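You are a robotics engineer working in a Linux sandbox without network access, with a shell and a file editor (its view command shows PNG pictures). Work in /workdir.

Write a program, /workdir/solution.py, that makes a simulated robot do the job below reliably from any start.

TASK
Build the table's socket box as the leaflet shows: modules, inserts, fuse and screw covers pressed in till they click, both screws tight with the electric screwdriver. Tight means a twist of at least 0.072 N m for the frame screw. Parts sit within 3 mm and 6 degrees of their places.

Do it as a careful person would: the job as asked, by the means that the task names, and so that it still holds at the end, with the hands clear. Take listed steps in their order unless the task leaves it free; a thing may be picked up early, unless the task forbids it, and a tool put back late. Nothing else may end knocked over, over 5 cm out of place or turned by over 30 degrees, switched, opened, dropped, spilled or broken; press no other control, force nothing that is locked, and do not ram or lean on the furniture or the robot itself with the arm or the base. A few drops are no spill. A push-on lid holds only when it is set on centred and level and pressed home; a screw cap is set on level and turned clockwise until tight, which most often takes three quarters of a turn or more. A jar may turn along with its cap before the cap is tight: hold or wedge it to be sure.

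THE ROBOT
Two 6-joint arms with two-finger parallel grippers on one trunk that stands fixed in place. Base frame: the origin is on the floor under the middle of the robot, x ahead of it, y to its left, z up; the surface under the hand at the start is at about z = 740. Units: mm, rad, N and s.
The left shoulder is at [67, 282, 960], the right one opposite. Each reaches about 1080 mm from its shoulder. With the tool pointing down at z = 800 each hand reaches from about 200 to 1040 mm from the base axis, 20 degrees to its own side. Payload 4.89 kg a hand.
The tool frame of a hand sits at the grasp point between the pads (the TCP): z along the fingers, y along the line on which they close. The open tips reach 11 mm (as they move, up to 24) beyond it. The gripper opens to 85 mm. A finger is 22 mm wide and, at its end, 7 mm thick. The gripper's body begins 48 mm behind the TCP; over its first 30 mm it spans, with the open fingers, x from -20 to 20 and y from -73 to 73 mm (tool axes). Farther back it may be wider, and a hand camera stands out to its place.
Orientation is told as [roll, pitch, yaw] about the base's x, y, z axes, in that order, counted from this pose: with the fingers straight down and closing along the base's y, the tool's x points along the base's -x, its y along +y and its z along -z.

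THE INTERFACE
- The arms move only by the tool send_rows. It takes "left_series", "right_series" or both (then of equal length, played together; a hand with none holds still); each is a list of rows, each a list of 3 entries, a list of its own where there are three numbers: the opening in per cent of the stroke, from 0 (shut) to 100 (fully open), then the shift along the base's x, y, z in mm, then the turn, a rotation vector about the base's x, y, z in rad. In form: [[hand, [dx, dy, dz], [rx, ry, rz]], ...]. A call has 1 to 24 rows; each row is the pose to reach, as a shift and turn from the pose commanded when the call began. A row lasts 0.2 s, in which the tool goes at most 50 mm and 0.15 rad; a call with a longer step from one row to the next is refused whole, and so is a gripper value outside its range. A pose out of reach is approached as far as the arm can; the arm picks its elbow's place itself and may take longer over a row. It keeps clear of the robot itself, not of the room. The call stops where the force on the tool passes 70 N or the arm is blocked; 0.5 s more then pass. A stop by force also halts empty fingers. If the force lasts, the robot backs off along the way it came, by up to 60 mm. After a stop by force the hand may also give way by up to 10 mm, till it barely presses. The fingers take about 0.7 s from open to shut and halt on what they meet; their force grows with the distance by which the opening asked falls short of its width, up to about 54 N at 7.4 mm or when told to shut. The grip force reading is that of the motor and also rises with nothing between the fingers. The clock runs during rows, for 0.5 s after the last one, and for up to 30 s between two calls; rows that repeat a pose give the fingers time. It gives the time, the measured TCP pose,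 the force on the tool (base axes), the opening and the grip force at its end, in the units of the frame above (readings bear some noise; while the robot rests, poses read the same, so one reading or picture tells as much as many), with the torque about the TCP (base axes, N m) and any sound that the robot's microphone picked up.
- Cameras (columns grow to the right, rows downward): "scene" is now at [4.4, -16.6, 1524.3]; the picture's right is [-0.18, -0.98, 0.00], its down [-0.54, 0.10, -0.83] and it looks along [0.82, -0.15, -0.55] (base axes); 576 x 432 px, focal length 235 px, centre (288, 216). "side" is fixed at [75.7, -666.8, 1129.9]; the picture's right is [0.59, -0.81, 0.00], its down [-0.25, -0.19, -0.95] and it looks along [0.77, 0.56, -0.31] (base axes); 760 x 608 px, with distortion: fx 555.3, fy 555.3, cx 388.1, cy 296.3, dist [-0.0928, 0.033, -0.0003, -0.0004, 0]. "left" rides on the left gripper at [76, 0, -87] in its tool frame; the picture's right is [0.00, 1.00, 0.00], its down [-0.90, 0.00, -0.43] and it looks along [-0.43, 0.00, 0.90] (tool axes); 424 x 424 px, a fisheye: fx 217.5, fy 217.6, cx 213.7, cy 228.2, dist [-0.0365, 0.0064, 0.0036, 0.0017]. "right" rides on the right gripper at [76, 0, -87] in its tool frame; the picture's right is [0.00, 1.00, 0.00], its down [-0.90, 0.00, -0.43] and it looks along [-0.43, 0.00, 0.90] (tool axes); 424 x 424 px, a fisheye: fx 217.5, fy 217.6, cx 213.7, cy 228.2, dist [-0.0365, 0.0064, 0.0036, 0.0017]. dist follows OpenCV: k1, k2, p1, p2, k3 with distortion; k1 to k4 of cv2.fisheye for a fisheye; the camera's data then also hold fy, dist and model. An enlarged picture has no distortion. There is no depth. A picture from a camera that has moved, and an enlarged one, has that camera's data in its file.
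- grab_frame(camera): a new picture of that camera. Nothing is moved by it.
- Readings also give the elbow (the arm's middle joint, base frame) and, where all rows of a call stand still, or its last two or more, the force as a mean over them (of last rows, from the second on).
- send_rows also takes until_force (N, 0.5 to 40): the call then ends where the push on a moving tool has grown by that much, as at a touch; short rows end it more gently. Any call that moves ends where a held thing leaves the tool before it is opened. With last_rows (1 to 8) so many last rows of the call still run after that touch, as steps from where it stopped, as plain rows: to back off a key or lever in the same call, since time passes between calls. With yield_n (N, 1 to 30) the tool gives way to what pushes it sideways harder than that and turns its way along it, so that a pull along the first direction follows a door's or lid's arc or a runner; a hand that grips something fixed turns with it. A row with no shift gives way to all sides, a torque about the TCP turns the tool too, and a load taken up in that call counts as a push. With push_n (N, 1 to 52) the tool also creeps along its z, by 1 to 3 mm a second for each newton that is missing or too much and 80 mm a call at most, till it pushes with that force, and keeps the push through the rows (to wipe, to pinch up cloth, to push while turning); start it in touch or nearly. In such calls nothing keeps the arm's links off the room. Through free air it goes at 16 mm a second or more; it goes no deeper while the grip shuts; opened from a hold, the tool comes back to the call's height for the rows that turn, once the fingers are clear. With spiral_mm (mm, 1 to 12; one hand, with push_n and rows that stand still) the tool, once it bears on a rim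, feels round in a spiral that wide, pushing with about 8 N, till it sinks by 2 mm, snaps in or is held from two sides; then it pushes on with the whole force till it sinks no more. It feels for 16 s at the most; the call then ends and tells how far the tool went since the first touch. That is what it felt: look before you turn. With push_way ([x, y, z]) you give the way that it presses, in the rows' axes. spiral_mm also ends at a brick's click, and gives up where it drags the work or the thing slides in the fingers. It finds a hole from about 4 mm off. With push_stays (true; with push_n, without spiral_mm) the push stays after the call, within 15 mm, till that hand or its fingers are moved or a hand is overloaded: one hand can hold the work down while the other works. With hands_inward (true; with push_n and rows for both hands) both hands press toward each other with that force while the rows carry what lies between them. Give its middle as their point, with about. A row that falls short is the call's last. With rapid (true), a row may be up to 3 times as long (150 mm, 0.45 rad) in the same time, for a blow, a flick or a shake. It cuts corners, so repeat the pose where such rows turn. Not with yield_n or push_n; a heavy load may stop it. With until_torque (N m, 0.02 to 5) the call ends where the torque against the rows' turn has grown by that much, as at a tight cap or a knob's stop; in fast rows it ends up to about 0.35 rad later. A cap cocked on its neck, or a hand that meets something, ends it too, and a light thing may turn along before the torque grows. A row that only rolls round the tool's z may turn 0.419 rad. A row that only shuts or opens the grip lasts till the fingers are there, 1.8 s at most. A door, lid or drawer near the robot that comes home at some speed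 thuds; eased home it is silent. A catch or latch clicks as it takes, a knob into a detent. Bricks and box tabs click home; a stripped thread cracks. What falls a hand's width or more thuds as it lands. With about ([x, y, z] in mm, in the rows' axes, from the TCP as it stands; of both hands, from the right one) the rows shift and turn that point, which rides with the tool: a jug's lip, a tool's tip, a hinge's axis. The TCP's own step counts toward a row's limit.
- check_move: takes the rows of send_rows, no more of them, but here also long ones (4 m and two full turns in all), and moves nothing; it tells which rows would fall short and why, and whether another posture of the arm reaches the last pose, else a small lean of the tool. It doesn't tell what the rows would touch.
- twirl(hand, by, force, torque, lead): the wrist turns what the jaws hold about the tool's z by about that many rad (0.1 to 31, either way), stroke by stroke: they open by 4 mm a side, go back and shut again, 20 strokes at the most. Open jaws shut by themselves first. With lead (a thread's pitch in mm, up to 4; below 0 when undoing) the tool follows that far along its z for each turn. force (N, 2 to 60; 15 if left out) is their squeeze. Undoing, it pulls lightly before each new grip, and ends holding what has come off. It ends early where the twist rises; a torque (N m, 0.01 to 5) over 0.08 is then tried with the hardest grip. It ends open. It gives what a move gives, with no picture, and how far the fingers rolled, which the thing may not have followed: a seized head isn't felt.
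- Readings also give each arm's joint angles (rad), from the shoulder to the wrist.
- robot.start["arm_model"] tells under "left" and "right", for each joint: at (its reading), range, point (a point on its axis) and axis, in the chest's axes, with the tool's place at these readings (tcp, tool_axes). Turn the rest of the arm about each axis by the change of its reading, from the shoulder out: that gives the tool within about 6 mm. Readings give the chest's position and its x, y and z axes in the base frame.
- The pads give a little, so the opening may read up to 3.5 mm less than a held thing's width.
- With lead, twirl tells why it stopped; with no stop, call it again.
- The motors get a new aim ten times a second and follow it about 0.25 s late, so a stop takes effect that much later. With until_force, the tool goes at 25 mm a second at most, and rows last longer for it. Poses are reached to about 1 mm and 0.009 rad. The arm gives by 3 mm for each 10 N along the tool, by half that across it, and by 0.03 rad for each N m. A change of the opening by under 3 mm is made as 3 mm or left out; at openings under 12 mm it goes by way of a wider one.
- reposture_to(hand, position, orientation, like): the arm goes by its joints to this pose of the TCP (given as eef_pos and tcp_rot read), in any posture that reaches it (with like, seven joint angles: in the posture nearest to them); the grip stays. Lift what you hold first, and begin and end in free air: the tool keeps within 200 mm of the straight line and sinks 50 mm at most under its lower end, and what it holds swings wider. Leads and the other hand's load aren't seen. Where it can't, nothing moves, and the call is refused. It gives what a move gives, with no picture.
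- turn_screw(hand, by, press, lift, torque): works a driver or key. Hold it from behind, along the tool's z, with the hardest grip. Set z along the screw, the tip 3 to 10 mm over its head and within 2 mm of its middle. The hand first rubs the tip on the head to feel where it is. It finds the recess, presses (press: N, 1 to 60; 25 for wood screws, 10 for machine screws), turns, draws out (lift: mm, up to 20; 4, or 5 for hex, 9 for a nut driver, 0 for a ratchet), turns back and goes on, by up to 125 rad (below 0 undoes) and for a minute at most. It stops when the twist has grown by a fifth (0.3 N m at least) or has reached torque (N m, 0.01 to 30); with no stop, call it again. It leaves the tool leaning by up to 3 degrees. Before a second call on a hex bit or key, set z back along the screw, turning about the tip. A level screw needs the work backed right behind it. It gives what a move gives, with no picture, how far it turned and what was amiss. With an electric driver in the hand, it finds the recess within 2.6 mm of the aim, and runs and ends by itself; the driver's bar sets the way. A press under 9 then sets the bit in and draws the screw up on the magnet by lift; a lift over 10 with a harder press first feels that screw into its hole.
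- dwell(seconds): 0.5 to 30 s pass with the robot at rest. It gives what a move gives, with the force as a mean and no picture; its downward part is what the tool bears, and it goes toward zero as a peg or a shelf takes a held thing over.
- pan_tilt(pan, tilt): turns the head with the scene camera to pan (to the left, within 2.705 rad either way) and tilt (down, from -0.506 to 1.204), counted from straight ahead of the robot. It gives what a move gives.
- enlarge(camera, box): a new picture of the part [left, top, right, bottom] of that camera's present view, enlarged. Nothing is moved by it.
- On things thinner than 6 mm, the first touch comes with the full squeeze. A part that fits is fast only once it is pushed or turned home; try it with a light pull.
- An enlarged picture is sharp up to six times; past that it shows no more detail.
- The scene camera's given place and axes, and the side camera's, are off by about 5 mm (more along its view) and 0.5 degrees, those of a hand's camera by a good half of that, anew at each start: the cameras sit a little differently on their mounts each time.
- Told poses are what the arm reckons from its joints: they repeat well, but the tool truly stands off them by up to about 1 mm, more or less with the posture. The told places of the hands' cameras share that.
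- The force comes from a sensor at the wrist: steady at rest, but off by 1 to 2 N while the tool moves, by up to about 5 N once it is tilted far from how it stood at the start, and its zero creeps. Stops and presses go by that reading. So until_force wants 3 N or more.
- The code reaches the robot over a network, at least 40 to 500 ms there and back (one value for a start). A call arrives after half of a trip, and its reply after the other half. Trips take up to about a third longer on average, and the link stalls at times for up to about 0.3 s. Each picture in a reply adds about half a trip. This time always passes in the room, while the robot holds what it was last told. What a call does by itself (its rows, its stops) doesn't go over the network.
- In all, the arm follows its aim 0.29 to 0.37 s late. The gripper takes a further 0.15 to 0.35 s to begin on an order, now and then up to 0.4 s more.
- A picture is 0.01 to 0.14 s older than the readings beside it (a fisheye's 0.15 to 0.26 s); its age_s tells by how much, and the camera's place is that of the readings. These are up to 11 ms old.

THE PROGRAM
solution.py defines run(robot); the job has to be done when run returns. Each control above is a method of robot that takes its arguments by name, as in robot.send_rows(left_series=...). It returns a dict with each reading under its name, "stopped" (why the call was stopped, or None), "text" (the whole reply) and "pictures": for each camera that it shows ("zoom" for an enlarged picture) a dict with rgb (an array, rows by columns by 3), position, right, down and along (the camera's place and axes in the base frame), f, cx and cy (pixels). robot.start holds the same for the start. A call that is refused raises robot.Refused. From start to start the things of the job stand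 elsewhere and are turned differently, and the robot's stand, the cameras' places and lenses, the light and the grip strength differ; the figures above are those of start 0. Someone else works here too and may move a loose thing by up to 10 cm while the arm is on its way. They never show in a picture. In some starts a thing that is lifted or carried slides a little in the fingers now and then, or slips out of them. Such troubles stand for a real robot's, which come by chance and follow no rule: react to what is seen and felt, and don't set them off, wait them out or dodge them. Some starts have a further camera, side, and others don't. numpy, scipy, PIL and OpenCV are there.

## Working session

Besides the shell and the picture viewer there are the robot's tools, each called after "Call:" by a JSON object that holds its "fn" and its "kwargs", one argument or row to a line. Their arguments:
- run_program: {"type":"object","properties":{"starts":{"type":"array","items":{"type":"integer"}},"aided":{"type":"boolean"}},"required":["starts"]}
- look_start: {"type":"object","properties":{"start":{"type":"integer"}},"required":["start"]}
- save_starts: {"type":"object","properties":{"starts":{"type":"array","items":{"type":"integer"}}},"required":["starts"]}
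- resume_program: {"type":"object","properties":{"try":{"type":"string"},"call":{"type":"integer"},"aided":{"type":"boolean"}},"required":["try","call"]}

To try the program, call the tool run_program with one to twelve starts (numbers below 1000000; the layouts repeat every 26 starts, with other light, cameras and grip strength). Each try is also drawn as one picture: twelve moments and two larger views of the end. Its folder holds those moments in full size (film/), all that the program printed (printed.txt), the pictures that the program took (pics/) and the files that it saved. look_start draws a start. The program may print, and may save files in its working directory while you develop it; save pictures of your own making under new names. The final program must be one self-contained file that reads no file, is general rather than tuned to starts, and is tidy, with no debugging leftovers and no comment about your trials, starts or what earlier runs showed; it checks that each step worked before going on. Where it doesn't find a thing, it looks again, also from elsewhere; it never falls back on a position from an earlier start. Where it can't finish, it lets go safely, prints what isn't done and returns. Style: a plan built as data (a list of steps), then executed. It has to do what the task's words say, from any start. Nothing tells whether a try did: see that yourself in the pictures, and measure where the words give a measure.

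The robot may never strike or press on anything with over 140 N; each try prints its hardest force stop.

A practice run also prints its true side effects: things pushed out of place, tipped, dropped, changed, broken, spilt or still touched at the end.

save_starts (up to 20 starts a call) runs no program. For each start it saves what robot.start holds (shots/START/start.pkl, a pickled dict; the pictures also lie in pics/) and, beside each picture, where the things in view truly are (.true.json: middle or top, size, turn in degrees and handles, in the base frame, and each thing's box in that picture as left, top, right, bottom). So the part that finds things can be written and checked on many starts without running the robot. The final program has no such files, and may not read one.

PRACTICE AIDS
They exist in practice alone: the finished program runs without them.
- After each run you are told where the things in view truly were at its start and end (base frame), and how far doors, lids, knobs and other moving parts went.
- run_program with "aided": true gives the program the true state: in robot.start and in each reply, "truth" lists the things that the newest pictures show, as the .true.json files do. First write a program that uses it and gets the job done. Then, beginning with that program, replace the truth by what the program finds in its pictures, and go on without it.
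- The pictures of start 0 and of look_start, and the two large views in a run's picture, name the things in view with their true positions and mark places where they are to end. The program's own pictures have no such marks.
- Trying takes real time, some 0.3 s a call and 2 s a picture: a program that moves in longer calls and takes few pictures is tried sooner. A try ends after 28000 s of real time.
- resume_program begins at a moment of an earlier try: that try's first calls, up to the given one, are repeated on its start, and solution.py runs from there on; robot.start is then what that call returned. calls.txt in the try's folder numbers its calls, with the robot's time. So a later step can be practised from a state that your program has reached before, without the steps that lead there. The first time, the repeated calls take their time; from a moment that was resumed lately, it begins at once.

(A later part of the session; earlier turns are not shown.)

```bash
cd /workdir && cat src/20_robot.py
```

```text
# ----------------------------------------------------------------------------
# The robot: kinematics, body, motion and cameras
# ----------------------------------------------------------------------------

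SIDES = {"right": 1.0, "left": -1.0}
ARM_BASE = np.array([60.0, -420.0, 960.0])      # of the right arm; the left is its mirror image
UPPER_ARM, FOREARM, SIDE_STEP, WRIST_LINK, TOOL_LENGTH = 425.0, 392.0, 134.0, 100.0, 242.0
MAX_STRETCH, MAX_ROLL = 808.0, 2.95
STROKE, PAD_HALF = 85.0, 11.0


def tip_length(opening):
    """How far the finger tips reach beyond the TCP at this opening."""
    return math.sqrt(57.15 ** 2 - (opening / 2 - 5.5) ** 2) - 32.3


class Posture:
    """The arm's posture for one or many tool poses, elbow up and wrist ahead."""

    def __init__(self, side, tools):
        flip = np.array([1, SIDES[side], 1])
        pointing, back = tools[..., :3, 2] * flip, tools[..., :3, 0] * flip
        wrist = tools[..., :3, 3] * flip - TOOL_LENGTH * pointing - ARM_BASE
        radius = np.maximum(np.hypot(wrist[..., 0], wrist[..., 1]), SIDE_STEP + 1)
        swing = np.arctan2(wrist[..., 1], wrist[..., 0]) - np.arcsin(SIDE_STEP / radius)
        ahead, inward = heading(swing), heading(swing + math.pi / 2)
        link = unit(np.cross(pointing, inward))
        knuckle = wrist - WRIST_LINK * link
        out, up = (knuckle * ahead).sum(-1), knuckle[..., 2]
        self.stretch = np.hypot(out, up)
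        cosine = (UPPER_ARM ** 2 + self.stretch ** 2 - FOREARM ** 2) / (2 * UPPER_ARM * self.stretch)
        lift = np.arctan2(up, out) + np.arccos(np.clip(cosine, -1, 1))
        elbow = UPPER_ARM * (np.cos(lift)[..., None] * ahead + np.sin(lift)[..., None] * Z)
        self.roll = np.arctan2(-(back * np.cross(pointing, link)).sum(-1), -(back * link).sum(-1))
        pitch = np.arctan2(link[..., 2], (link * ahead).sum(-1))
        self.ok = ((self.stretch < MAX_STRETCH) & (out > 180) & (np.abs(self.roll) < MAX_ROLL)
                   & (np.abs((pointing * inward).sum(-1)) < 0.9) & (pitch > -1.1) & (pitch < 1.5))
        forearm_end = knuckle - SIDE_STEP * inward
        joints = [wrist, wrist - 30 * pointing, wrist - 50 * link, knuckle + 25 * inward,
                  knuckle - 20 * inward, knuckle - 75 * inward]
        joints += [forearm_end + (elbow - forearm_end) * k for k in (0, 0.12, 0.24, 0.36, 0.5)]
        self.centres = (np.stack(joints, -2) + ARM_BASE) * flip
        self.radii = np.array([45, 45, 45, 50, 50, 50, 52, 50, 50, 50, 50.0])


def rolled_tools(side, positions, pointings, rolls):
    """Tool poses from their places, the way they point and the last joint's angle."""
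    pointings = unit(pointings)
    tools = pose(positions, tool_axes(np.cross(pointings, X + 0.3 * Z), pointings))
    extra = (rolls - Posture(side, tools).roll) * SIDES[side]
    return tools @ pose(axes=turn(extra[..., None] * Z))


@lru_cache(None)
def hand_balls(opening):
    """The gripper as balls (x, y, z, radius) in the tool frame; the first 28 are the pads."""
    half, tip, balls = opening / 2, tip_length(opening), []
    for sign in (-1, 1):
        for y in (half + 1.5, half + 5.5):
            balls += [(x, sign * y, tip - 1.5, 1.5) for x in (-9.9, 0, 9.9)]
            balls += [(x, sign * y, tip - z, 1.5) for x in (-9.9, 9.9) for z in (10, 20)]
    crank = 0.56 - math.asin((half - 5.5) / 57.15)
    coupler = np.linspace((half + 25.5, tip - 51), (30.6 + 31.8 * math.cos(crank), 31.8 * math.sin(crank) - 83.3), 5)
    for sign in (-1, 1):
        balls += [(x, sign * (half + 8), tip - z, 5) for x in (-5, 5) for z in (11, 21, 31)]
        balls += [(x, sign * (half + 7.5), tip - 44.5, 8) for x in (-13, 0, 13)]
        balls += [(x, sign * y, z, 10) for x in (-7, 7) for y, z in coupler]
    balls += [(0, 0, -72, 24), (0, -24, -80, 22), (0, 24, -80, 22), (-42, 0, -98, 21)]
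    balls += [(0, 0, z, 42) for z in (-128, -160, -195)]
    balls += [(82, 0, -98, 23), (52, 0, -113, 12)]
    return np.array(balls, float)


@dataclass
class Picture:
    """An undistorted picture; `place` is the camera's pose (x right, y down, z along)."""
    rgb: np.ndarray
    place: np.ndarray
    f: float
    centre: np.ndarray
    tool: np.ndarray = None         # the pose and opening of the hand that took it
    opening: float = STROKE
    table: np.ndarray = None        # the table's colour as this camera sees it
    cache: dict = field(default_factory=dict)

    @property
    def eye(self):
        return self.place[:3, 3]

    def project(self, points):
        local = (np.asarray(points, float) - self.eye) @ self.place[:3, :3]
        return self.f * local[..., :2] / np.maximum(local[..., 2:], 1.0) + self.centre

    def on_level(self, pixels, z):
        """Where the rays of these pixels meet the height z."""
        flat = (np.asarray(pixels, float) - self.centre) / self.f
        rays = np.concatenate([flat, np.ones(flat.shape[:-1] + (1,))], -1) @ self.place[:3, :3].T
        return self.eye + rays * (z - self.eye[2]) / np.minimum(rays[..., 2:], -1e-3)

    def inside(self, pixels, border=3):
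        size = np.array(self.rgb.shape[1::-1])
        return ((pixels >= border) & (pixels < size - 1 - border)).all(-1)

    def scale(self, point):
        """Pixels to the millimetre at this point."""
        return self.f / max((point - self.eye) @ self.place[:3, 2], 1.0)


def camera_place(data):
    axes = np.stack([data["right"], data["down"], data["along"]], 1)
    return pose(data["position"], Rotation.from_matrix(axes).as_matrix())


class Arm:
    """One arm, with its gripper and its camera."""

    def __init__(self, robot, side):
        self.robot, self.side = robot, side
        self.lens = robot.start["pictures"][side]
        self.asked_opening = STROKE
        self.heard = ""
        self._read(robot.start)
        self.aim, self.readings = self.tool, 1
        self.mount = inverse(self.tool) @ camera_place(self.lens)
        self.camera_fix = np.eye(4)         # from the told to the true place of the camera
        self.table = None                   # the table's colour as this camera sees it
        self.held = None                    # the thing between the fingers

    @property
    def place(self):
        return self.tool

    def _read(self, reply):
        get = lambda name: reply[f"{self.side}_{name}"]
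        self.tool = pose(get("eef_pos"), Rotation.from_euler("xyz", get("tcp_rot")).as_matrix() @ DOWN)
        self.force, self.torque = np.array(get("wrist_force")), np.array(get("wrist_torque"))
        self.opening = get("grip_width")
        self.stopped, self.text = reply["stopped"], reply["text"]
        self.heard += "".join(line for line in reply["text"].split("\n") if line.startswith("heard"))

    def call(self, control, **arguments):
        self._read(getattr(self.robot, control)(**arguments))

    def send(self, tools, **options):
        """Plays these tool poses as rows; False if the call was stopped."""
        for first in range(0, len(tools), 20):
            part = tools[first:first + 20]
            rows = [[round(100 * self.asked_opening / STROKE, 2),
                     (t[:3, 3] - self.aim[:3, 3]).round(3).tolist(),
                     turn_vector(t[:3, :3] @ self.aim[:3, :3].T).round(5).tolist()] for t in part]
            self.call("send_rows", **{f"{self.side}_series": rows}, **options)
            trace(self, part[-1], rows, options)
            # The commanded pose isn't told: the readings since the last stop are averaged for it.
            distance, angle = gap(part[-1], self.tool)
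            lost = self.stopped or "push_n" in options or distance > 2.5 or angle > 0.03
            self.readings = 1 if lost else min(self.readings + 1, 6)
            self.aim = between(part[-1], self.tool, 1 / self.readings)
            if self.stopped:
                return False
        return True

    def line(self, goal, step=30.0, **options):
        """Moves straight to the goal, by rows of at most `step` mm."""
        distance, angle = gap(goal, self.aim)
        count = max(1, math.ceil(distance / step), math.ceil(angle / 0.12))
        return self.send([between(self.aim, goal, (k + 1) / count) for k in range(count)] + [goal], **options)

    def reach(self, goal, step=10.0):
        """Moves straight to the goal, also out of a push, in which the arm has given way."""
        for _ in range(6):
            if not self.line(goal, step) and (self.held or "left the tool" not in self.stopped):
                break
            if gap(goal, self.tool)[0] < 2.5:
                return
        raise Trouble(f"the {self.side} arm did not get through ({self.stopped})")

    def rise(self, height, step=10.0):
        self.reach(shifted(self.aim, height * Z), step)

    def feel(self, depth, step=1.5, force=4.0):
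        """Goes gently down by `depth` mm; True if it touched something on the way."""
        return not self.line(shifted(self.aim, -depth * Z), step, until_force=force)

    def touch(self, depth, step=1.5, force=3.0):
        """The tool's height where it meets something within `depth` mm, felt till that repeats; else None."""
        goal, lowest = shifted(self.aim, -depth * Z), np.inf
        while not self.line(goal, step, until_force=force) or self.tool[2, 3] > goal[2, 3] + 2.5:
            if self.tool[2, 3] > lowest - 0.5:
                return min(lowest, self.tool[2, 3])
            lowest, step = self.tool[2, 3], 0.6
        return None

    def push(self, force, rows=5, **options):
        """Presses straight down with this force."""
        self.send([self.aim] * rows, push_n=force, push_way=[0, 0, -1], **options)

    def grip(self, opening):
        """Opens or shuts the fingers, and gives the width that they come to."""
        self.asked_opening = float(np.clip(opening, 0, STROKE))
        self.send([self.aim])
        return self.opening

    def camera(self, tool):
        return tool @ self.mount @ self.camera_fix

    def photo(self, point, radius):
        """An enlarged picture of the ball with this radius round the point."""
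        local = point_of(inverse(self.camera(self.tool)), point)
        angle = math.atan2(math.hypot(*local[:2]), local[2])
        half = np.clip(self.lens["f"] * math.atan(radius / np.linalg.norm(local)), 36, 110)
        away = min(self.lens["f"] * angle * (1 - 0.035 * angle ** 2), 215 - 1.3 * half)
        spot = away * unit(local[:2]) + [self.lens["cx"], self.lens["cy"]]
        spot = np.clip(spot, half, np.array(self.lens["rgb"].shape[1::-1]) - half)
        box = [int(v) for v in (*(spot - half), *(spot + half))]
        data = self.robot.enlarge(camera=self.side, box=box)["pictures"]["zoom"]
        return Picture(np.asarray(data["rgb"]), self.camera(self.tool), data["f"],
                       np.array([data["cx"], data["cy"]]) - 0.5, self.tool, self.opening, self.table)


class Head:
    """The head's camera, which is never turned."""

    def __init__(self, robot):
        self.robot, lens = robot, robot.start["pictures"]["scene"]
        self.whole = Picture(np.asarray(lens["rgb"]), camera_place(lens), lens["f"], np.array([lens["cx"], lens["cy"]]))

    def photo(self, point, arm):
        """An enlarged picture of what lies round the point, where this arm works."""
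        half = np.array([44, 33])
        spot = np.clip(self.whole.project(point), half, self.whole.rgb.shape[1::-1] - half)
        data = self.robot.enlarge(camera="scene", box=[int(v) for v in (*(spot - half), *(spot + half))])["pictures"]["zoom"]
        rgb = np.asarray(data["rgb"])
        return Picture(rgb, camera_place(data), data["f"], np.array([data["cx"], data["cy"]]) - 0.5,
                       arm.tool, arm.opening, np.median(rgb[::4, ::4], (0, 1)) + 3)
```

```bash
cd /workdir && cat src/30_shapes.py src/35_parts.py
```

```text
# ----------------------------------------------------------------------------
# Shapes: the edges, colours and bulk of things, in their own frames
# ----------------------------------------------------------------------------

class Boxes:
    """Solid boxes, which block the view and the way."""

    def __init__(self, poses=(), halves=()):
        self.poses, self.halves = np.reshape(poses, (-1, 4, 4)), np.reshape(halves, (-1, 3))

    @staticmethod
    def between(low, high, axes=None):
        box = Boxes(pose(np.add(low, high) / 2), np.abs(np.subtract(high, low)) / 2)
        return box.moved(pose(axes=axes))

    def __add__(self, other):
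        return Boxes(np.concatenate([self.poses, other.poses]), np.concatenate([self.halves, other.halves]))

    def moved(self, t):
        return Boxes(t @ self.poses, self.halves)

    def grown(self, by):
        return Boxes(self.poses, np.maximum(self.halves + by, 0.01))

    def corners(self):
        signs = np.array(list(itertools.product((-1, 1), repeat=3)))
        return apply(self.poses, self.halves[:, None] * signs)

    def points(self, spacing=16.0):
        """Points throughout the boxes, their corners among them."""
        grids = [itertools.product(*(np.linspace(-h, h, 2 + int(2 * h / spacing)) for h in half)) for half in self.halves]
        return np.vstack([apply(box, list(points)) for box, points in zip(self.poses, grids)])

    def near(self, points, distance):
        """Those boxes that may come within this distance of the points."""
        points, corners = np.reshape(points, (-1, 3)), self.corners()
        keep = ((corners.min(1) < points.max(0) + distance) & (corners.max(1) > points.min(0) - distance)).all(1)
        return Boxes(self.poses[keep], self.halves[keep])

    def distance(self, points, limit=70.0):
        """From each point to the nearest box, up to the limit; below zero inside one."""
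        flat = points.reshape(-1, 3)
        least = np.array(np.broadcast_to(limit, points.shape[:-1]), float).ravel()
        close, corners = np.arange(len(flat)), self.corners()
        for k in np.argsort(-corners[..., 2].max(1)):
            low, high, box = corners[k].min(0), corners[k].max(0), self.poses[k]
            some = close = close[flat[close, 2] - least[close] < high[2]]
            for axis in (1, 0):
                some = some[np.abs(flat[some, axis] - box[axis, 3]) < (high - low)[axis] / 2 + least[some]]
            beyond = np.abs((flat[some] - box[:3, 3]) @ box[:3, :3]) - self.halves[k]
            outside = np.linalg.norm(np.maximum(beyond, 0), axis=1)
            least[some] = np.minimum(least[some], outside + np.minimum(beyond.max(1), 0))
        return least.reshape(points.shape[:-1])

    def hide(self, points, eye):
        """Which of the points are hidden from the eye."""
        if not len(self.poses) or not len(points):
            return np.zeros(len(points), bool)
        back = inverse(self.poses)
        start = apply(back, points)
        rays = point_of(back, eye)[:, None] - start
        rays = np.where(np.abs(rays) < 1e-9, 1e-9, rays)
        middle, spread = -start / rays, self.halves[:, None] / np.abs(rays)
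        enter, leave = (middle - spread).max(-1), (middle + spread).min(-1)
        return ((enter < leave) & (leave > 0) & (enter < 1)).any(0)


def rectangle(half_x, half_y, x=0.0, y=0.0):
    return np.array([(-half_x, -half_y), (half_x, -half_y), (half_x, half_y), (-half_x, half_y)]) + (x, y)


def circle(radius, x=0.0, y=0.0):
    """A polygon whose sides touch the circle at their middles."""
    corners = heading(np.arange(24) * math.tau / 24)[:, :2]
    return corners * radius / math.cos(math.pi / 24) + (x, y)


def within(outline, point, margin):
    return cv2.pointPolygonTest(np.float32(outline), (float(point[0]), float(point[1])), True) > margin


class Shape:
    """A thing as the camera and the fingers meet it.

    edges: rows of the centre of the rounding (3), the direction (3), the normals of the two
    faces (3 each), the rounding's radius, and how clear the edge is when both faces show.
    spots: rows of a point on the surface (3) and its normal (3); colours: what each looks like.
    tells: the point, normal and colour of those spots that show which way round it lies.
    """

    def __init__(self, spacing):
        self.spacing = spacing
        self.edges, self.spots, self.colours = np.zeros((0, 14)), np.zeros((0, 6)), np.zeros(0, "U12")
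        self.boxes, self.tells = Boxes(), []

    @property
    def middle(self):
        return (self.edges[:, :3].min(0) + self.edges[:, :3].max(0)) / 2

    @property
    def size(self):
        return np.linalg.norm(np.ptp(self.edges[:, :3], axis=0))

    def edge(self, a, b, first, second, rounding=0.0, crease=None, inset=0.0):
        a, b, first, second = (np.asarray(v, float) for v in (a, b, first, second))
        length, way = np.linalg.norm(b - a) - 2 * inset, unit(b - a)
        count = max(1, round(length / self.spacing))
        start = a + inset * way - rounding * (first + second) / (1 + first @ second)
        crease = 1 / (1 + 3 * rounding ** 2) if crease is None else crease
        rows = [[*(start + way * length * (k + 0.5) / count), *way, *first, *second, rounding, crease]
                for k in range(count)]
        self.edges = np.vstack([self.edges, rows])
        return self

    def spot(self, point, normal, colour):
        self.spots = np.vstack([self.spots, [*point, *normal]])
        self.colours = np.append(self.colours, colour)
        return self

    def tell(self, point, normal, colour):
        self.tells.append((np.array(point, float), normal, colour))
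        return self

    @staticmethod
    def sides(outline, z):
        corners = np.column_stack([outline, np.full(len(outline), z)])
        return [(a, b, unit(np.cross(b - a, Z))) for a, b in zip(corners, np.roll(corners, -1, 0))]

    def rim(self, outline, z, up=1, outward=1, rounding=0.0):
        """The edge round a level face, or (outward -1) round a hole or (0) a print on it."""
        for a, b, normal in self.sides(outline, z):
            self.edge(a, b, up * Z, outward * normal if outward else up * Z, rounding,
                      inset=0 if len(outline) > 20 else rounding + 0.3)
        return self

    def face(self, outline, z, colour, up=1, margin=1.0):
        low, high = outline.min(0) + 1.5 * margin, outline.max(0) - 1.5 * margin
        counts = np.maximum(((high - low) / (2 * self.spacing)).round().astype(int) + 1, 2)
        for point in itertools.product(*map(np.linspace, low, high, counts)):
            if within(outline, point, margin / 2):
                self.spot((*point, z), up * Z, colour)
        return self

    def walls(self, outline, low, high, colour, rounding=0.0):
        sides = self.sides(outline, 0)
        for (a, b, normal), (_, _, following) in zip(sides, sides[1:] + sides[:1]):
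            if np.cross(normal, following)[2] > 0:
                self.edge(b + low * Z, b + high * Z, normal, following, rounding, inset=rounding + 0.3)
            count = max(1, round(np.linalg.norm(b - a) / (4 * self.spacing)))
            for k, level in itertools.product(range(count if colour else 0), (0.3, 0.7)):
                self.spot(a + (b - a) * (k + 0.5) / count + (low + level * (high - low)) * Z, normal, colour)
        return self

    def prism(self, outline, low, high, colour, rounding=0.0):
        self.rim(outline, high, 1, 1, rounding).rim(outline, low, -1, 1, rounding)
        self.face(outline, high, colour).face(outline, low, colour, -1)
        return self.walls(outline, low, high, colour, rounding)

    def solid(self, low, high, axes=None):
        self.boxes += Boxes.between(low, high, axes)
        return self

    def block(self, half_x, half_y, low, high, colour, rounding=0.0):
        self.prism(rectangle(half_x, half_y), low, high, colour, rounding)
        return self.solid((-half_x, -half_y, low), (half_x, half_y, high))

    def turned(self, profile, colour):
        """A body of revolution about z; the profile gives (radius, z) from the bottom up."""
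        profile = np.array(profile, float)
        normals = unit(np.diff(profile, axis=0)[:, ::-1] * (1, -1))
        for (radius, z), below, above in zip(profile[1:], normals, normals[1:]):
            bend = below[0] * above[1] - below[1] * above[0]
            for a, b, out in self.sides(circle(radius), z) if bend > 0 else ():
                self.edge(a, b, below[0] * out + below[1] * Z, above[0] * out + above[1] * Z, crease=bend ** 4)
        for (radius, low), (upper, high), normal in zip(profile, profile[1:], normals):
            count = round(math.hypot(upper - radius, high - low) / (2 * self.spacing))
            for k, out in itertools.product((np.arange(count) + 0.5) / max(count, 1), heading(np.arange(10) * 0.628)):
                self.spot((radius + k * (upper - radius)) * out + (low + k * (high - low)) * Z,
                          normal[0] * out + normal[1] * Z, colour)
            for angle in np.arange(4) * math.pi / 2 if radius == upper else ():
                first, second = heading(angle), heading(angle + math.pi / 2)
                corner = radius * (first + second)
                self.edge(corner + low * Z, corner + high * Z, first, second, radius, crease=0, inset=0.2)
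                self.solid((-0.92 * radius, -0.38 * radius, low), (0.92 * radius, 0.38 * radius, high),
                           turn(angle / 2 * Z))
        return self

    def blank(self, outline, z):
        """Leaves open what this part of the top face looks like."""
        keep = [normal_z < 0.9 or abs(height - z) > 4 or not within(outline, (x, y), -1)
                for x, y, height, _, _, normal_z in self.spots]
        self.spots, self.colours = self.spots[keep], self.colours[keep]
        return self

    def mark(self, outline, z, colour=None, hole=False):
        """A print on the top face, or a hole in it."""
        self.blank(outline, z).rim(outline, z, outward=-1 if hole else 0)
        return self.face(outline, z, colour) if colour else self

    def add(self, other, place):
        """Takes in another shape, which stands at this place."""
        for name in ("edges", "spots"):
            rows = getattr(other, name).copy()
            for first in range(0, min(12, rows.shape[1]), 3):
                rows[:, first:first + 3] = rows[:, first:first + 3] @ place[:3, :3].T
            rows[:, :3] += place[:3, 3]
            setattr(self, name, np.vstack([getattr(self, name), rows]))
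        self.colours = np.concatenate([self.colours, other.colours])
        self.boxes += other.boxes.moved(place)
        return self


# ----------------------------------------------------------------------------
# The parts. Each stands in its own frame as it does in the finished box:
# x to the right as seen from the FRONT label, z up, the origin in its middle
# ----------------------------------------------------------------------------

BAYS = 49.0 * (np.arange(6) - 2.5)
SCREW_X, POCKET_X, FUSE_X, SLOT_X = 155.0, 10.5, 11.0, 173.5
RECESS = 2.8        # how deep the driver's bit goes into a screw's head
LEFT_INSERTS = {"grey carrier": "blue insert", "beige carrier": "purple insert"}


def housing_shape():
    end = np.array([(179, -28), (179, -10.5), (173.5, -10.5), (173.5, -15.5), (164.5, -15.5),
                    (164.5, 15.5), (173.5, 15.5), (173.5, 10.5), (179, 10.5), (179, 28)])
    outline = np.vstack([end, -end])
    shape = Shape(2.0).solid((-179, -28, -20), (179, 28, -12))
    for a, b, normal in shape.sides(outline, 20):
        shape.edge(a, b, Z, normal, inset=0.3)
    shape.walls(rectangle(179, 28), -20, 20, None).face(outline, 20, "aluminium")
    for x in BAYS:
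        shape.mark(rectangle(23, 23, x), 20, "aluminium", hole=True)
    for x in BAYS[1:] - 24.5:
        shape.solid((x - 1.5, -28, -20), (x + 1.5, 28, 20))
    for sign in (-1, 1):
        shape.mark(circle(2.7, sign * SCREW_X), 20, hole=True)
        shape.solid((-179, sign * 23, -20), (179, sign * 28, 20))
        shape.solid((sign * 145.5, -28, -20), (sign * 179, 28, 20))
    for x in (-139, -145, -133, -87, -81, -75):
        shape.tell((x, -28, 2.5), -Y, "label").tell((-x, 28, 2.5), Y, "not label")
    return shape


def frame_shape():
    shape = Shape(2.0).prism(rectangle(179, 28), -5.5, 5.5, "black", 0.6)
    window = rectangle(146.5, 23.4)
    shape.mark(window, 5.5, hole=True).rim(window, -5.5, -1, -1)
    for sign in (-1, 1):
        shape.mark(circle(3.25, sign * SCREW_X), 5.5, hole=True)
        shape.solid((-179, sign * 23.4, -5.5), (179, sign * 28, 5.5))
        shape.solid((sign * 146.5, -28, -5.5), (sign * 179, 28, 5.5))
        for x in np.linspace(-140, 140, 40):
            shape.spot((x, sign * 25.6, 5.5), Z, "black")
    return shape


def module_shape(colour):
    shape, top, foot = Shape(2.0), rectangle(22.5, 22.5), rectangle(22.2, 22.2)
    shape.rim(top, 22, rounding=0.3).face(top, 22, colour).walls(top, -6.5, 22, colour, 0.3)
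    shape.rim(foot, -22, -1, 1, 1.8).face(foot, -22, colour, -1).walls(foot, -22, -6.5, colour, 1.8)
    return shape.solid((-22.2, -22.2, -22), (22.2, 22.2, 6)).solid((-22.5, -22.5, -6.5), (22.5, 22.5, 22))


def switch_shape():
    shape = module_shape("black").mark(rectangle(7, 13, -10.3), 25, "red")
    for x, y in rectangle(4, 9, -10.3):
        shape.tell((x, y, 25), Z, "red")
    return shape.mark(circle(6.5, FUSE_X), 22, hole=True).solid((-17.3, -13, 22), (-3.3, 13, 25))


def mains_shape():
    shape = module_shape("white").mark(circle(19.5), 22, "white", hole=True)
    shape.boxes = Boxes.between((-22.2, -22.2, -22), (22.2, 22.2, 6.5))
    for angle in np.arange(4) * math.pi / 2:
        shape.solid((19.5, -22.5, -6.5), (22.5, 22.5, 22), turn(angle * Z))
        shape.solid((19.5, -8, 6.5), (23.5, 8, 22), turn((angle + math.pi / 4) * Z))
        shape.tell(9.5 * heading(angle) + 6.5 * Z, Z, "white" if angle % math.pi else "hole")
    for x, y in circle(19.5)[1::3]:
        shape.tell((x, y, 22), Z, "edge")
    return shape


def charger_shape():
    shape = module_shape("teal")
    for y in (-7.7, 7.7):
        shape.mark(rectangle(8, 3, 0, y), 22, "not teal").tell((y, 0, 22), Z, "teal")
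        for x in (-4, 0, 4):
            shape.tell((x, y, 22), Z, "not teal")
    return shape


def carrier_shape(colour):
    shape = module_shape(colour)
    for x in (-POCKET_X, POCKET_X):
        shape.mark(rectangle(7.95, 8.95, x), 22, "hole", hole=True)
        for point in ((x, 8.95, 22), (x, -8.95, 22), (1.757 * x, 4, 22), (1.757 * x, -4, 22)):
            shape.tell(point, Z, "edge")
    return shape


def tee_shape(colour):
    half = np.array([(-8.5, -15), (-0.5, -15), (-0.5, -10), (8.5, -10)])
    shape = Shape(1.2).prism(np.vstack([half, half[::-1] * (1, -1)]), -13, 13, colour, 1.0)
    return shape.solid((-8.5, -15, -13), (-0.5, 15, 13)).solid((-0.5, -10, -13), (8.5, 10, 13))


def inlet_shape():
    shape = tee_shape("black")
    for z in (2.4, 3.4, 4.4):
        shape.tell((8.5, 0, z), X, "edge").tell((8.5, 0, -z), X, "not edge")
    return shape


def insert_shape(colour):
    shape = Shape(1.2).block(7.5, 8.5, -13, 13, colour, 1.3).blank(rectangle(6, 7), 13)
    for x, y in rectangle(1.0, 1.5):
        shape.tell((x, y, 13), Z, "not " + colour).tell((x, y, -13), -Z, colour).spot((5.5 * x, 4.2 * y, 13), Z, colour)
    return shape


def fuse_shape():
    shape = Shape(1.2).turned([(2.7, -12), (4.7, -12), (6, -10.2), (6, 13), (5, 14), (0, 14)], "orange")
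    shape.turned([(0, -14), (1.7, -14), (2.7, -13), (2.7, -12)], "steel")
    for x, y in rectangle(0.8, 0.8):
        shape.tell((x, y, 14), Z, "orange").tell((x, y, -14), -Z, "not orange")
    return shape


def screw_shape():
    profile = [(0, -10), (1.6, -10), (2.4, -9), (2.4, 5.8), (4.5, 5.8), (4.5, 8.5), (3.5, 9.5), (0, 9.5)]
    return Shape(0.8).turned(profile, "steel")


def cover_shape():
    return Shape(0.8).turned([(0, -5), (8, -5), (8, 3.5), (4.8, 4.9), (0, 5.5)], "white")


def finger_shape():
    """The two pads of the open gripper, in the tool frame."""
    shape, tip = Shape(1.0), tip_length(STROKE)
    for sign in (-1, 1):
        inner, strip, outer = (sign * (STROKE / 2 + y) for y in (0.44, 2.03, 7.1))
        root = tip - 37.03
        shape.edge((-PAD_HALF, inner, root), (-PAD_HALF, inner, tip - 7), -X, -sign * Y)
        for y in (strip, outer):
            shape.edge((PAD_HALF, y, root), (PAD_HALF, y, tip - 7), X, X)
        shape.edge((PAD_HALF, strip, root), (PAD_HALF, outer, root), X, X, inset=0.5)
        shape.edge((PAD_HALF, inner, tip), (PAD_HALF, outer, tip), X, Z, 4.03, crease=0, inset=0.8)
    return shape


def leaflet_shape():
    """The lower part of the leaning leaflet; x runs along its foot."""
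    back = turn(-0.44 * X)
    sheet = Shape(8.0).edge((-210, 0, 0), (210, 0, 0), -Y, -Y)
    for x in (-210, 210):
        sheet.edge((x, 0, 0), (x, 0, 100), -Y, -Y)
    for x, z in itertools.product(np.linspace(-200, 200, 25), (6, 20, 35)):
        sheet.spot((x, 0, z), -Y, "white")
    shape = Shape(8.0).add(sheet, pose(axes=back)).solid((-212, 0, 0), (212, 60, 297), back)
    return shape.solid((-212, 50, 0), (212, 200, 20))


def block_shape():
    shape = Shape(3.0).block(57, 17.5, -7.5, 7.5, "wood")
    for x, radius in ((-41.3, 2.7), (0, 2.7), (41.3, 6.3)):
        shape.mark(circle(radius, x), 7.5, hole=True)
    return shape


def stand_shape():
    return Shape(3.0).block(52.5, 35, -35, 35, "wood", 0.3).mark(circle(5.3), 35, hole=True)


BIT = 112.5      # how far the tip of the driver's bit lies under its body


def driver_shape():
    """The electric screwdriver, from the tip of its bit; the red end of its bar points along -y."""
    shape = Shape(2.0).block(20.9, 20.9, BIT, BIT + 108, "orange", 5.7)
    shape.turned([(3, BIT - 25), (6.3, BIT - 25), (14.4, BIT - 16.5), (14.4, BIT)], "black")
    shape.turned([(3, 7.5), (3, BIT - 25)], "steel").solid((-0.5, -0.5, 0), (0.5, 0.5, 7.5))
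    return shape.add(Shape(1.5).block(4, 10, BIT - 13.7, BIT - 5.3, "red", 0.6), pose([0, -21, 0]))


@dataclass
class Hold:
    """Two faces to grip: how far apart, where (a box between them), and how much of them (mm2)."""
    closing: np.ndarray
    width: float
    low: tuple
    high: tuple
    area: float
    cost: float = 0.0


UPRIGHT, ON_ITS_BACK, ON_ITS_SIDE = np.eye(3), turn(math.pi / 2 * Y), turn(math.pi / 2 * X)
END_FOR_END, SCREW_REST = turn(math.pi * X), turn(math.radians(81) * Y)
ANY_SIDE = (UPRIGHT, ON_ITS_BACK, ON_ITS_SIDE, END_FOR_END, ON_ITS_BACK.T, ON_ITS_SIDE.T)


@dataclass(eq=False)
class Kind:
    """One kind of part."""
    shape: Shape
    symmetry: int = 1           # how many turns about its z leave it the same; 0 if it is round
    holds: tuple = ()
    rests: tuple = (UPRIGHT,)   # the ways in which it may lie: first the usual one, then the steadiest
    sink: float = 0.0           # how far it goes down from the rim of its place till it is home
    guided: float = 0.0         # how far of that the fingers must take it
    tops: tuple = ()            # the points at which it is pressed home
    pressing: float = 0.0       # the opening of the fingers that press it
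    clicks: bool = True
    seen: float = 0.5           # the least score of a picture that shows it

    def height(self, axes):
        """How high its origin is above the table when it rests with these axes."""
        edges = self.shape.edges
        rounded = edges[:, :3] @ axes[2] - edges[:, 12] * np.linalg.norm(np.cross(edges[:, 3:6], axes[2]), axis=1)
        return -min(rounded.min(), (self.shape.boxes.corners() @ axes[2]).min())

    def rested(self, place):
        """The pose nearest to this one in which it lies still on the table."""
        ups = np.vstack([rest[2] @ self.alike()[:, :3, :3] for rest in self.rests]) @ place[:3, :3].T
        up = ups[ups[:, 2].argmax()]
        axes = turn(unit(np.cross(up, Z)) * math.acos(min(up[2], 1))) @ place[:3, :3]
        return pose([*place[:2, 3], TABLE + self.height(axes)], axes)

    def laid(self, place, rests):
        """Poses in which it lies on the table at this spot, in these ways; the first is nearest to the one given."""
        place, middle = self.rested(place), point_of(place, self.shape.middle)
        others = [self.rested(pose(middle - rest @ self.shape.middle, rest)) for rest in rests
                  if (self.alike()[:, :3, :3] @ rest[2] @ place[2, :3]).max() < 0.98]
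        return [place, *others]

    def swing(self, place):
        """By how much its heading may have been mistaken."""
        if self.symmetry == 0 and abs(place[2, 2]) > 0.9:
            return 0.0
        return math.pi if self.shape.size < 150 else 16 / self.shape.size

    def alike(self):
        """The turns that leave it the same."""
        count = self.symmetry or 24
        return pose(axes=turn(np.arange(count)[:, None] * math.tau / count * Z))


def module(shape, symmetry=2, top=22.0, pressing=0.0):
    holds = (Hold(Y, 45, (-22, 0, -6), (22, 0, 22), 280), Hold(X, 45, (0, -22, -6), (0, 22, 22), 280),
             Hold(Y, 44, (-20, 0, -20), (20, 0, 6), 280, 0.2), Hold(X, 44, (0, -20, -20), (0, 20, 6), 280, 0.2))
    return Kind(shape, symmetry, holds, ANY_SIDE[:8 - 2 * symmetry], sink=32, guided=16, tops=(top * Z,), pressing=pressing)


def tee(shape):
    holds = (Hold(X, 17, (0, -9, -12), (0, 9, 12), 170), Hold(Y, 30, (-8, 0, -12), (-1, 0, 12), 80, 0.1),
             Hold(Y, 20, (1, 0, -12), (8, 0, 12), 80, 0.2), Hold(Z, 26, (-8, -9, 0), (8, 9, 0), 170, 0.1))
    rests = (UPRIGHT, ON_ITS_BACK.T, ON_ITS_BACK, ON_ITS_SIDE, ON_ITS_SIDE @ turn(-0.507 * Z))
    if shape.tells:     # without them, it is the same either way up
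        rests += tuple(rest @ END_FOR_END for rest in (UPRIGHT, *rests[3:]))
    return Kind(shape, 1, holds, rests, sink=26, guided=10, tops=(13 * Z,), clicks=False)


def insert(colour):
    holds = (Hold(Y, 17, (-7, 0, -12), (7, 0, 12), 130), Hold(X, 15, (0, -8, -12), (0, 8, 12), 140),
             Hold(Z, 26, (-7, -8, 0), (7, 8, 0), 150))
    return Kind(insert_shape(colour), 2, holds, (ON_ITS_BACK, UPRIGHT, ON_ITS_SIDE, END_FOR_END), sink=23, guided=9, tops=(13 * Z,))


KINDS = {
    "leaflet": Kind(leaflet_shape()),
    "stand": Kind(stand_shape(), 2),
    "block": Kind(block_shape()),
    "driver": Kind(driver_shape(), 1, (Hold(X, 42, (0, -15, BIT + 62), (0, 15, BIT + 102), 600),), sink=65.5, guided=65.5),
    "housing": Kind(housing_shape(), 1,
                    (Hold(Y, 56, (-11, 0, -18), (11, 0, 20), 550), Hold(X, 3, (0, -12, -5), (0, 12, 20), 300, 0.5))),
    "frame": Kind(frame_shape(), 2, (Hold(Y, 56, (-11, 0, -5), (11, 0, 5), 200),
                                     Hold(Y, 4.6, (-11, 25.7, -5), (11, 25.7, 5), 200)),
                  sink=12, guided=12, tops=((-168, 0, 5.5), (168, 0, 5.5)), clicks=False),
    "switch": module(switch_shape(), 1, pressing=32),
    "mains": module(mains_shape(), top=6.5),
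    "charger": module(charger_shape()),
    "grey carrier": module(carrier_shape("grey")),
    "beige carrier": module(carrier_shape("beige")),
    "inlet": tee(inlet_shape()),
    "grommet": tee(tee_shape("red")),
    "fuse": Kind(fuse_shape(), 0, (Hold(Y, 12, (0, 0, -10), (0, 0, 13), 11),), (ON_ITS_BACK, END_FOR_END),
                 sink=22, guided=8, tops=(14 * Z,)),
    "cover": Kind(cover_shape(), 0, (Hold(Y, 16, (-1, 0, -4), (1, 0, 3), 18),), (UPRIGHT, ON_ITS_BACK, END_FOR_END),
                  sink=3.7, guided=3.7, tops=(5.5 * Z,)),
    "screw": Kind(screw_shape(), 0, (Hold(Y, 9, (-1.5, 0, 5.5), (1.5, 0, 8.5), 16),), (SCREW_REST, END_FOR_END),
                  sink=11.6, guided=4, seen=0.4),
    **{f"{colour} insert": insert(colour) for colour in ("blue", "yellow", "purple", "green")},
}
```

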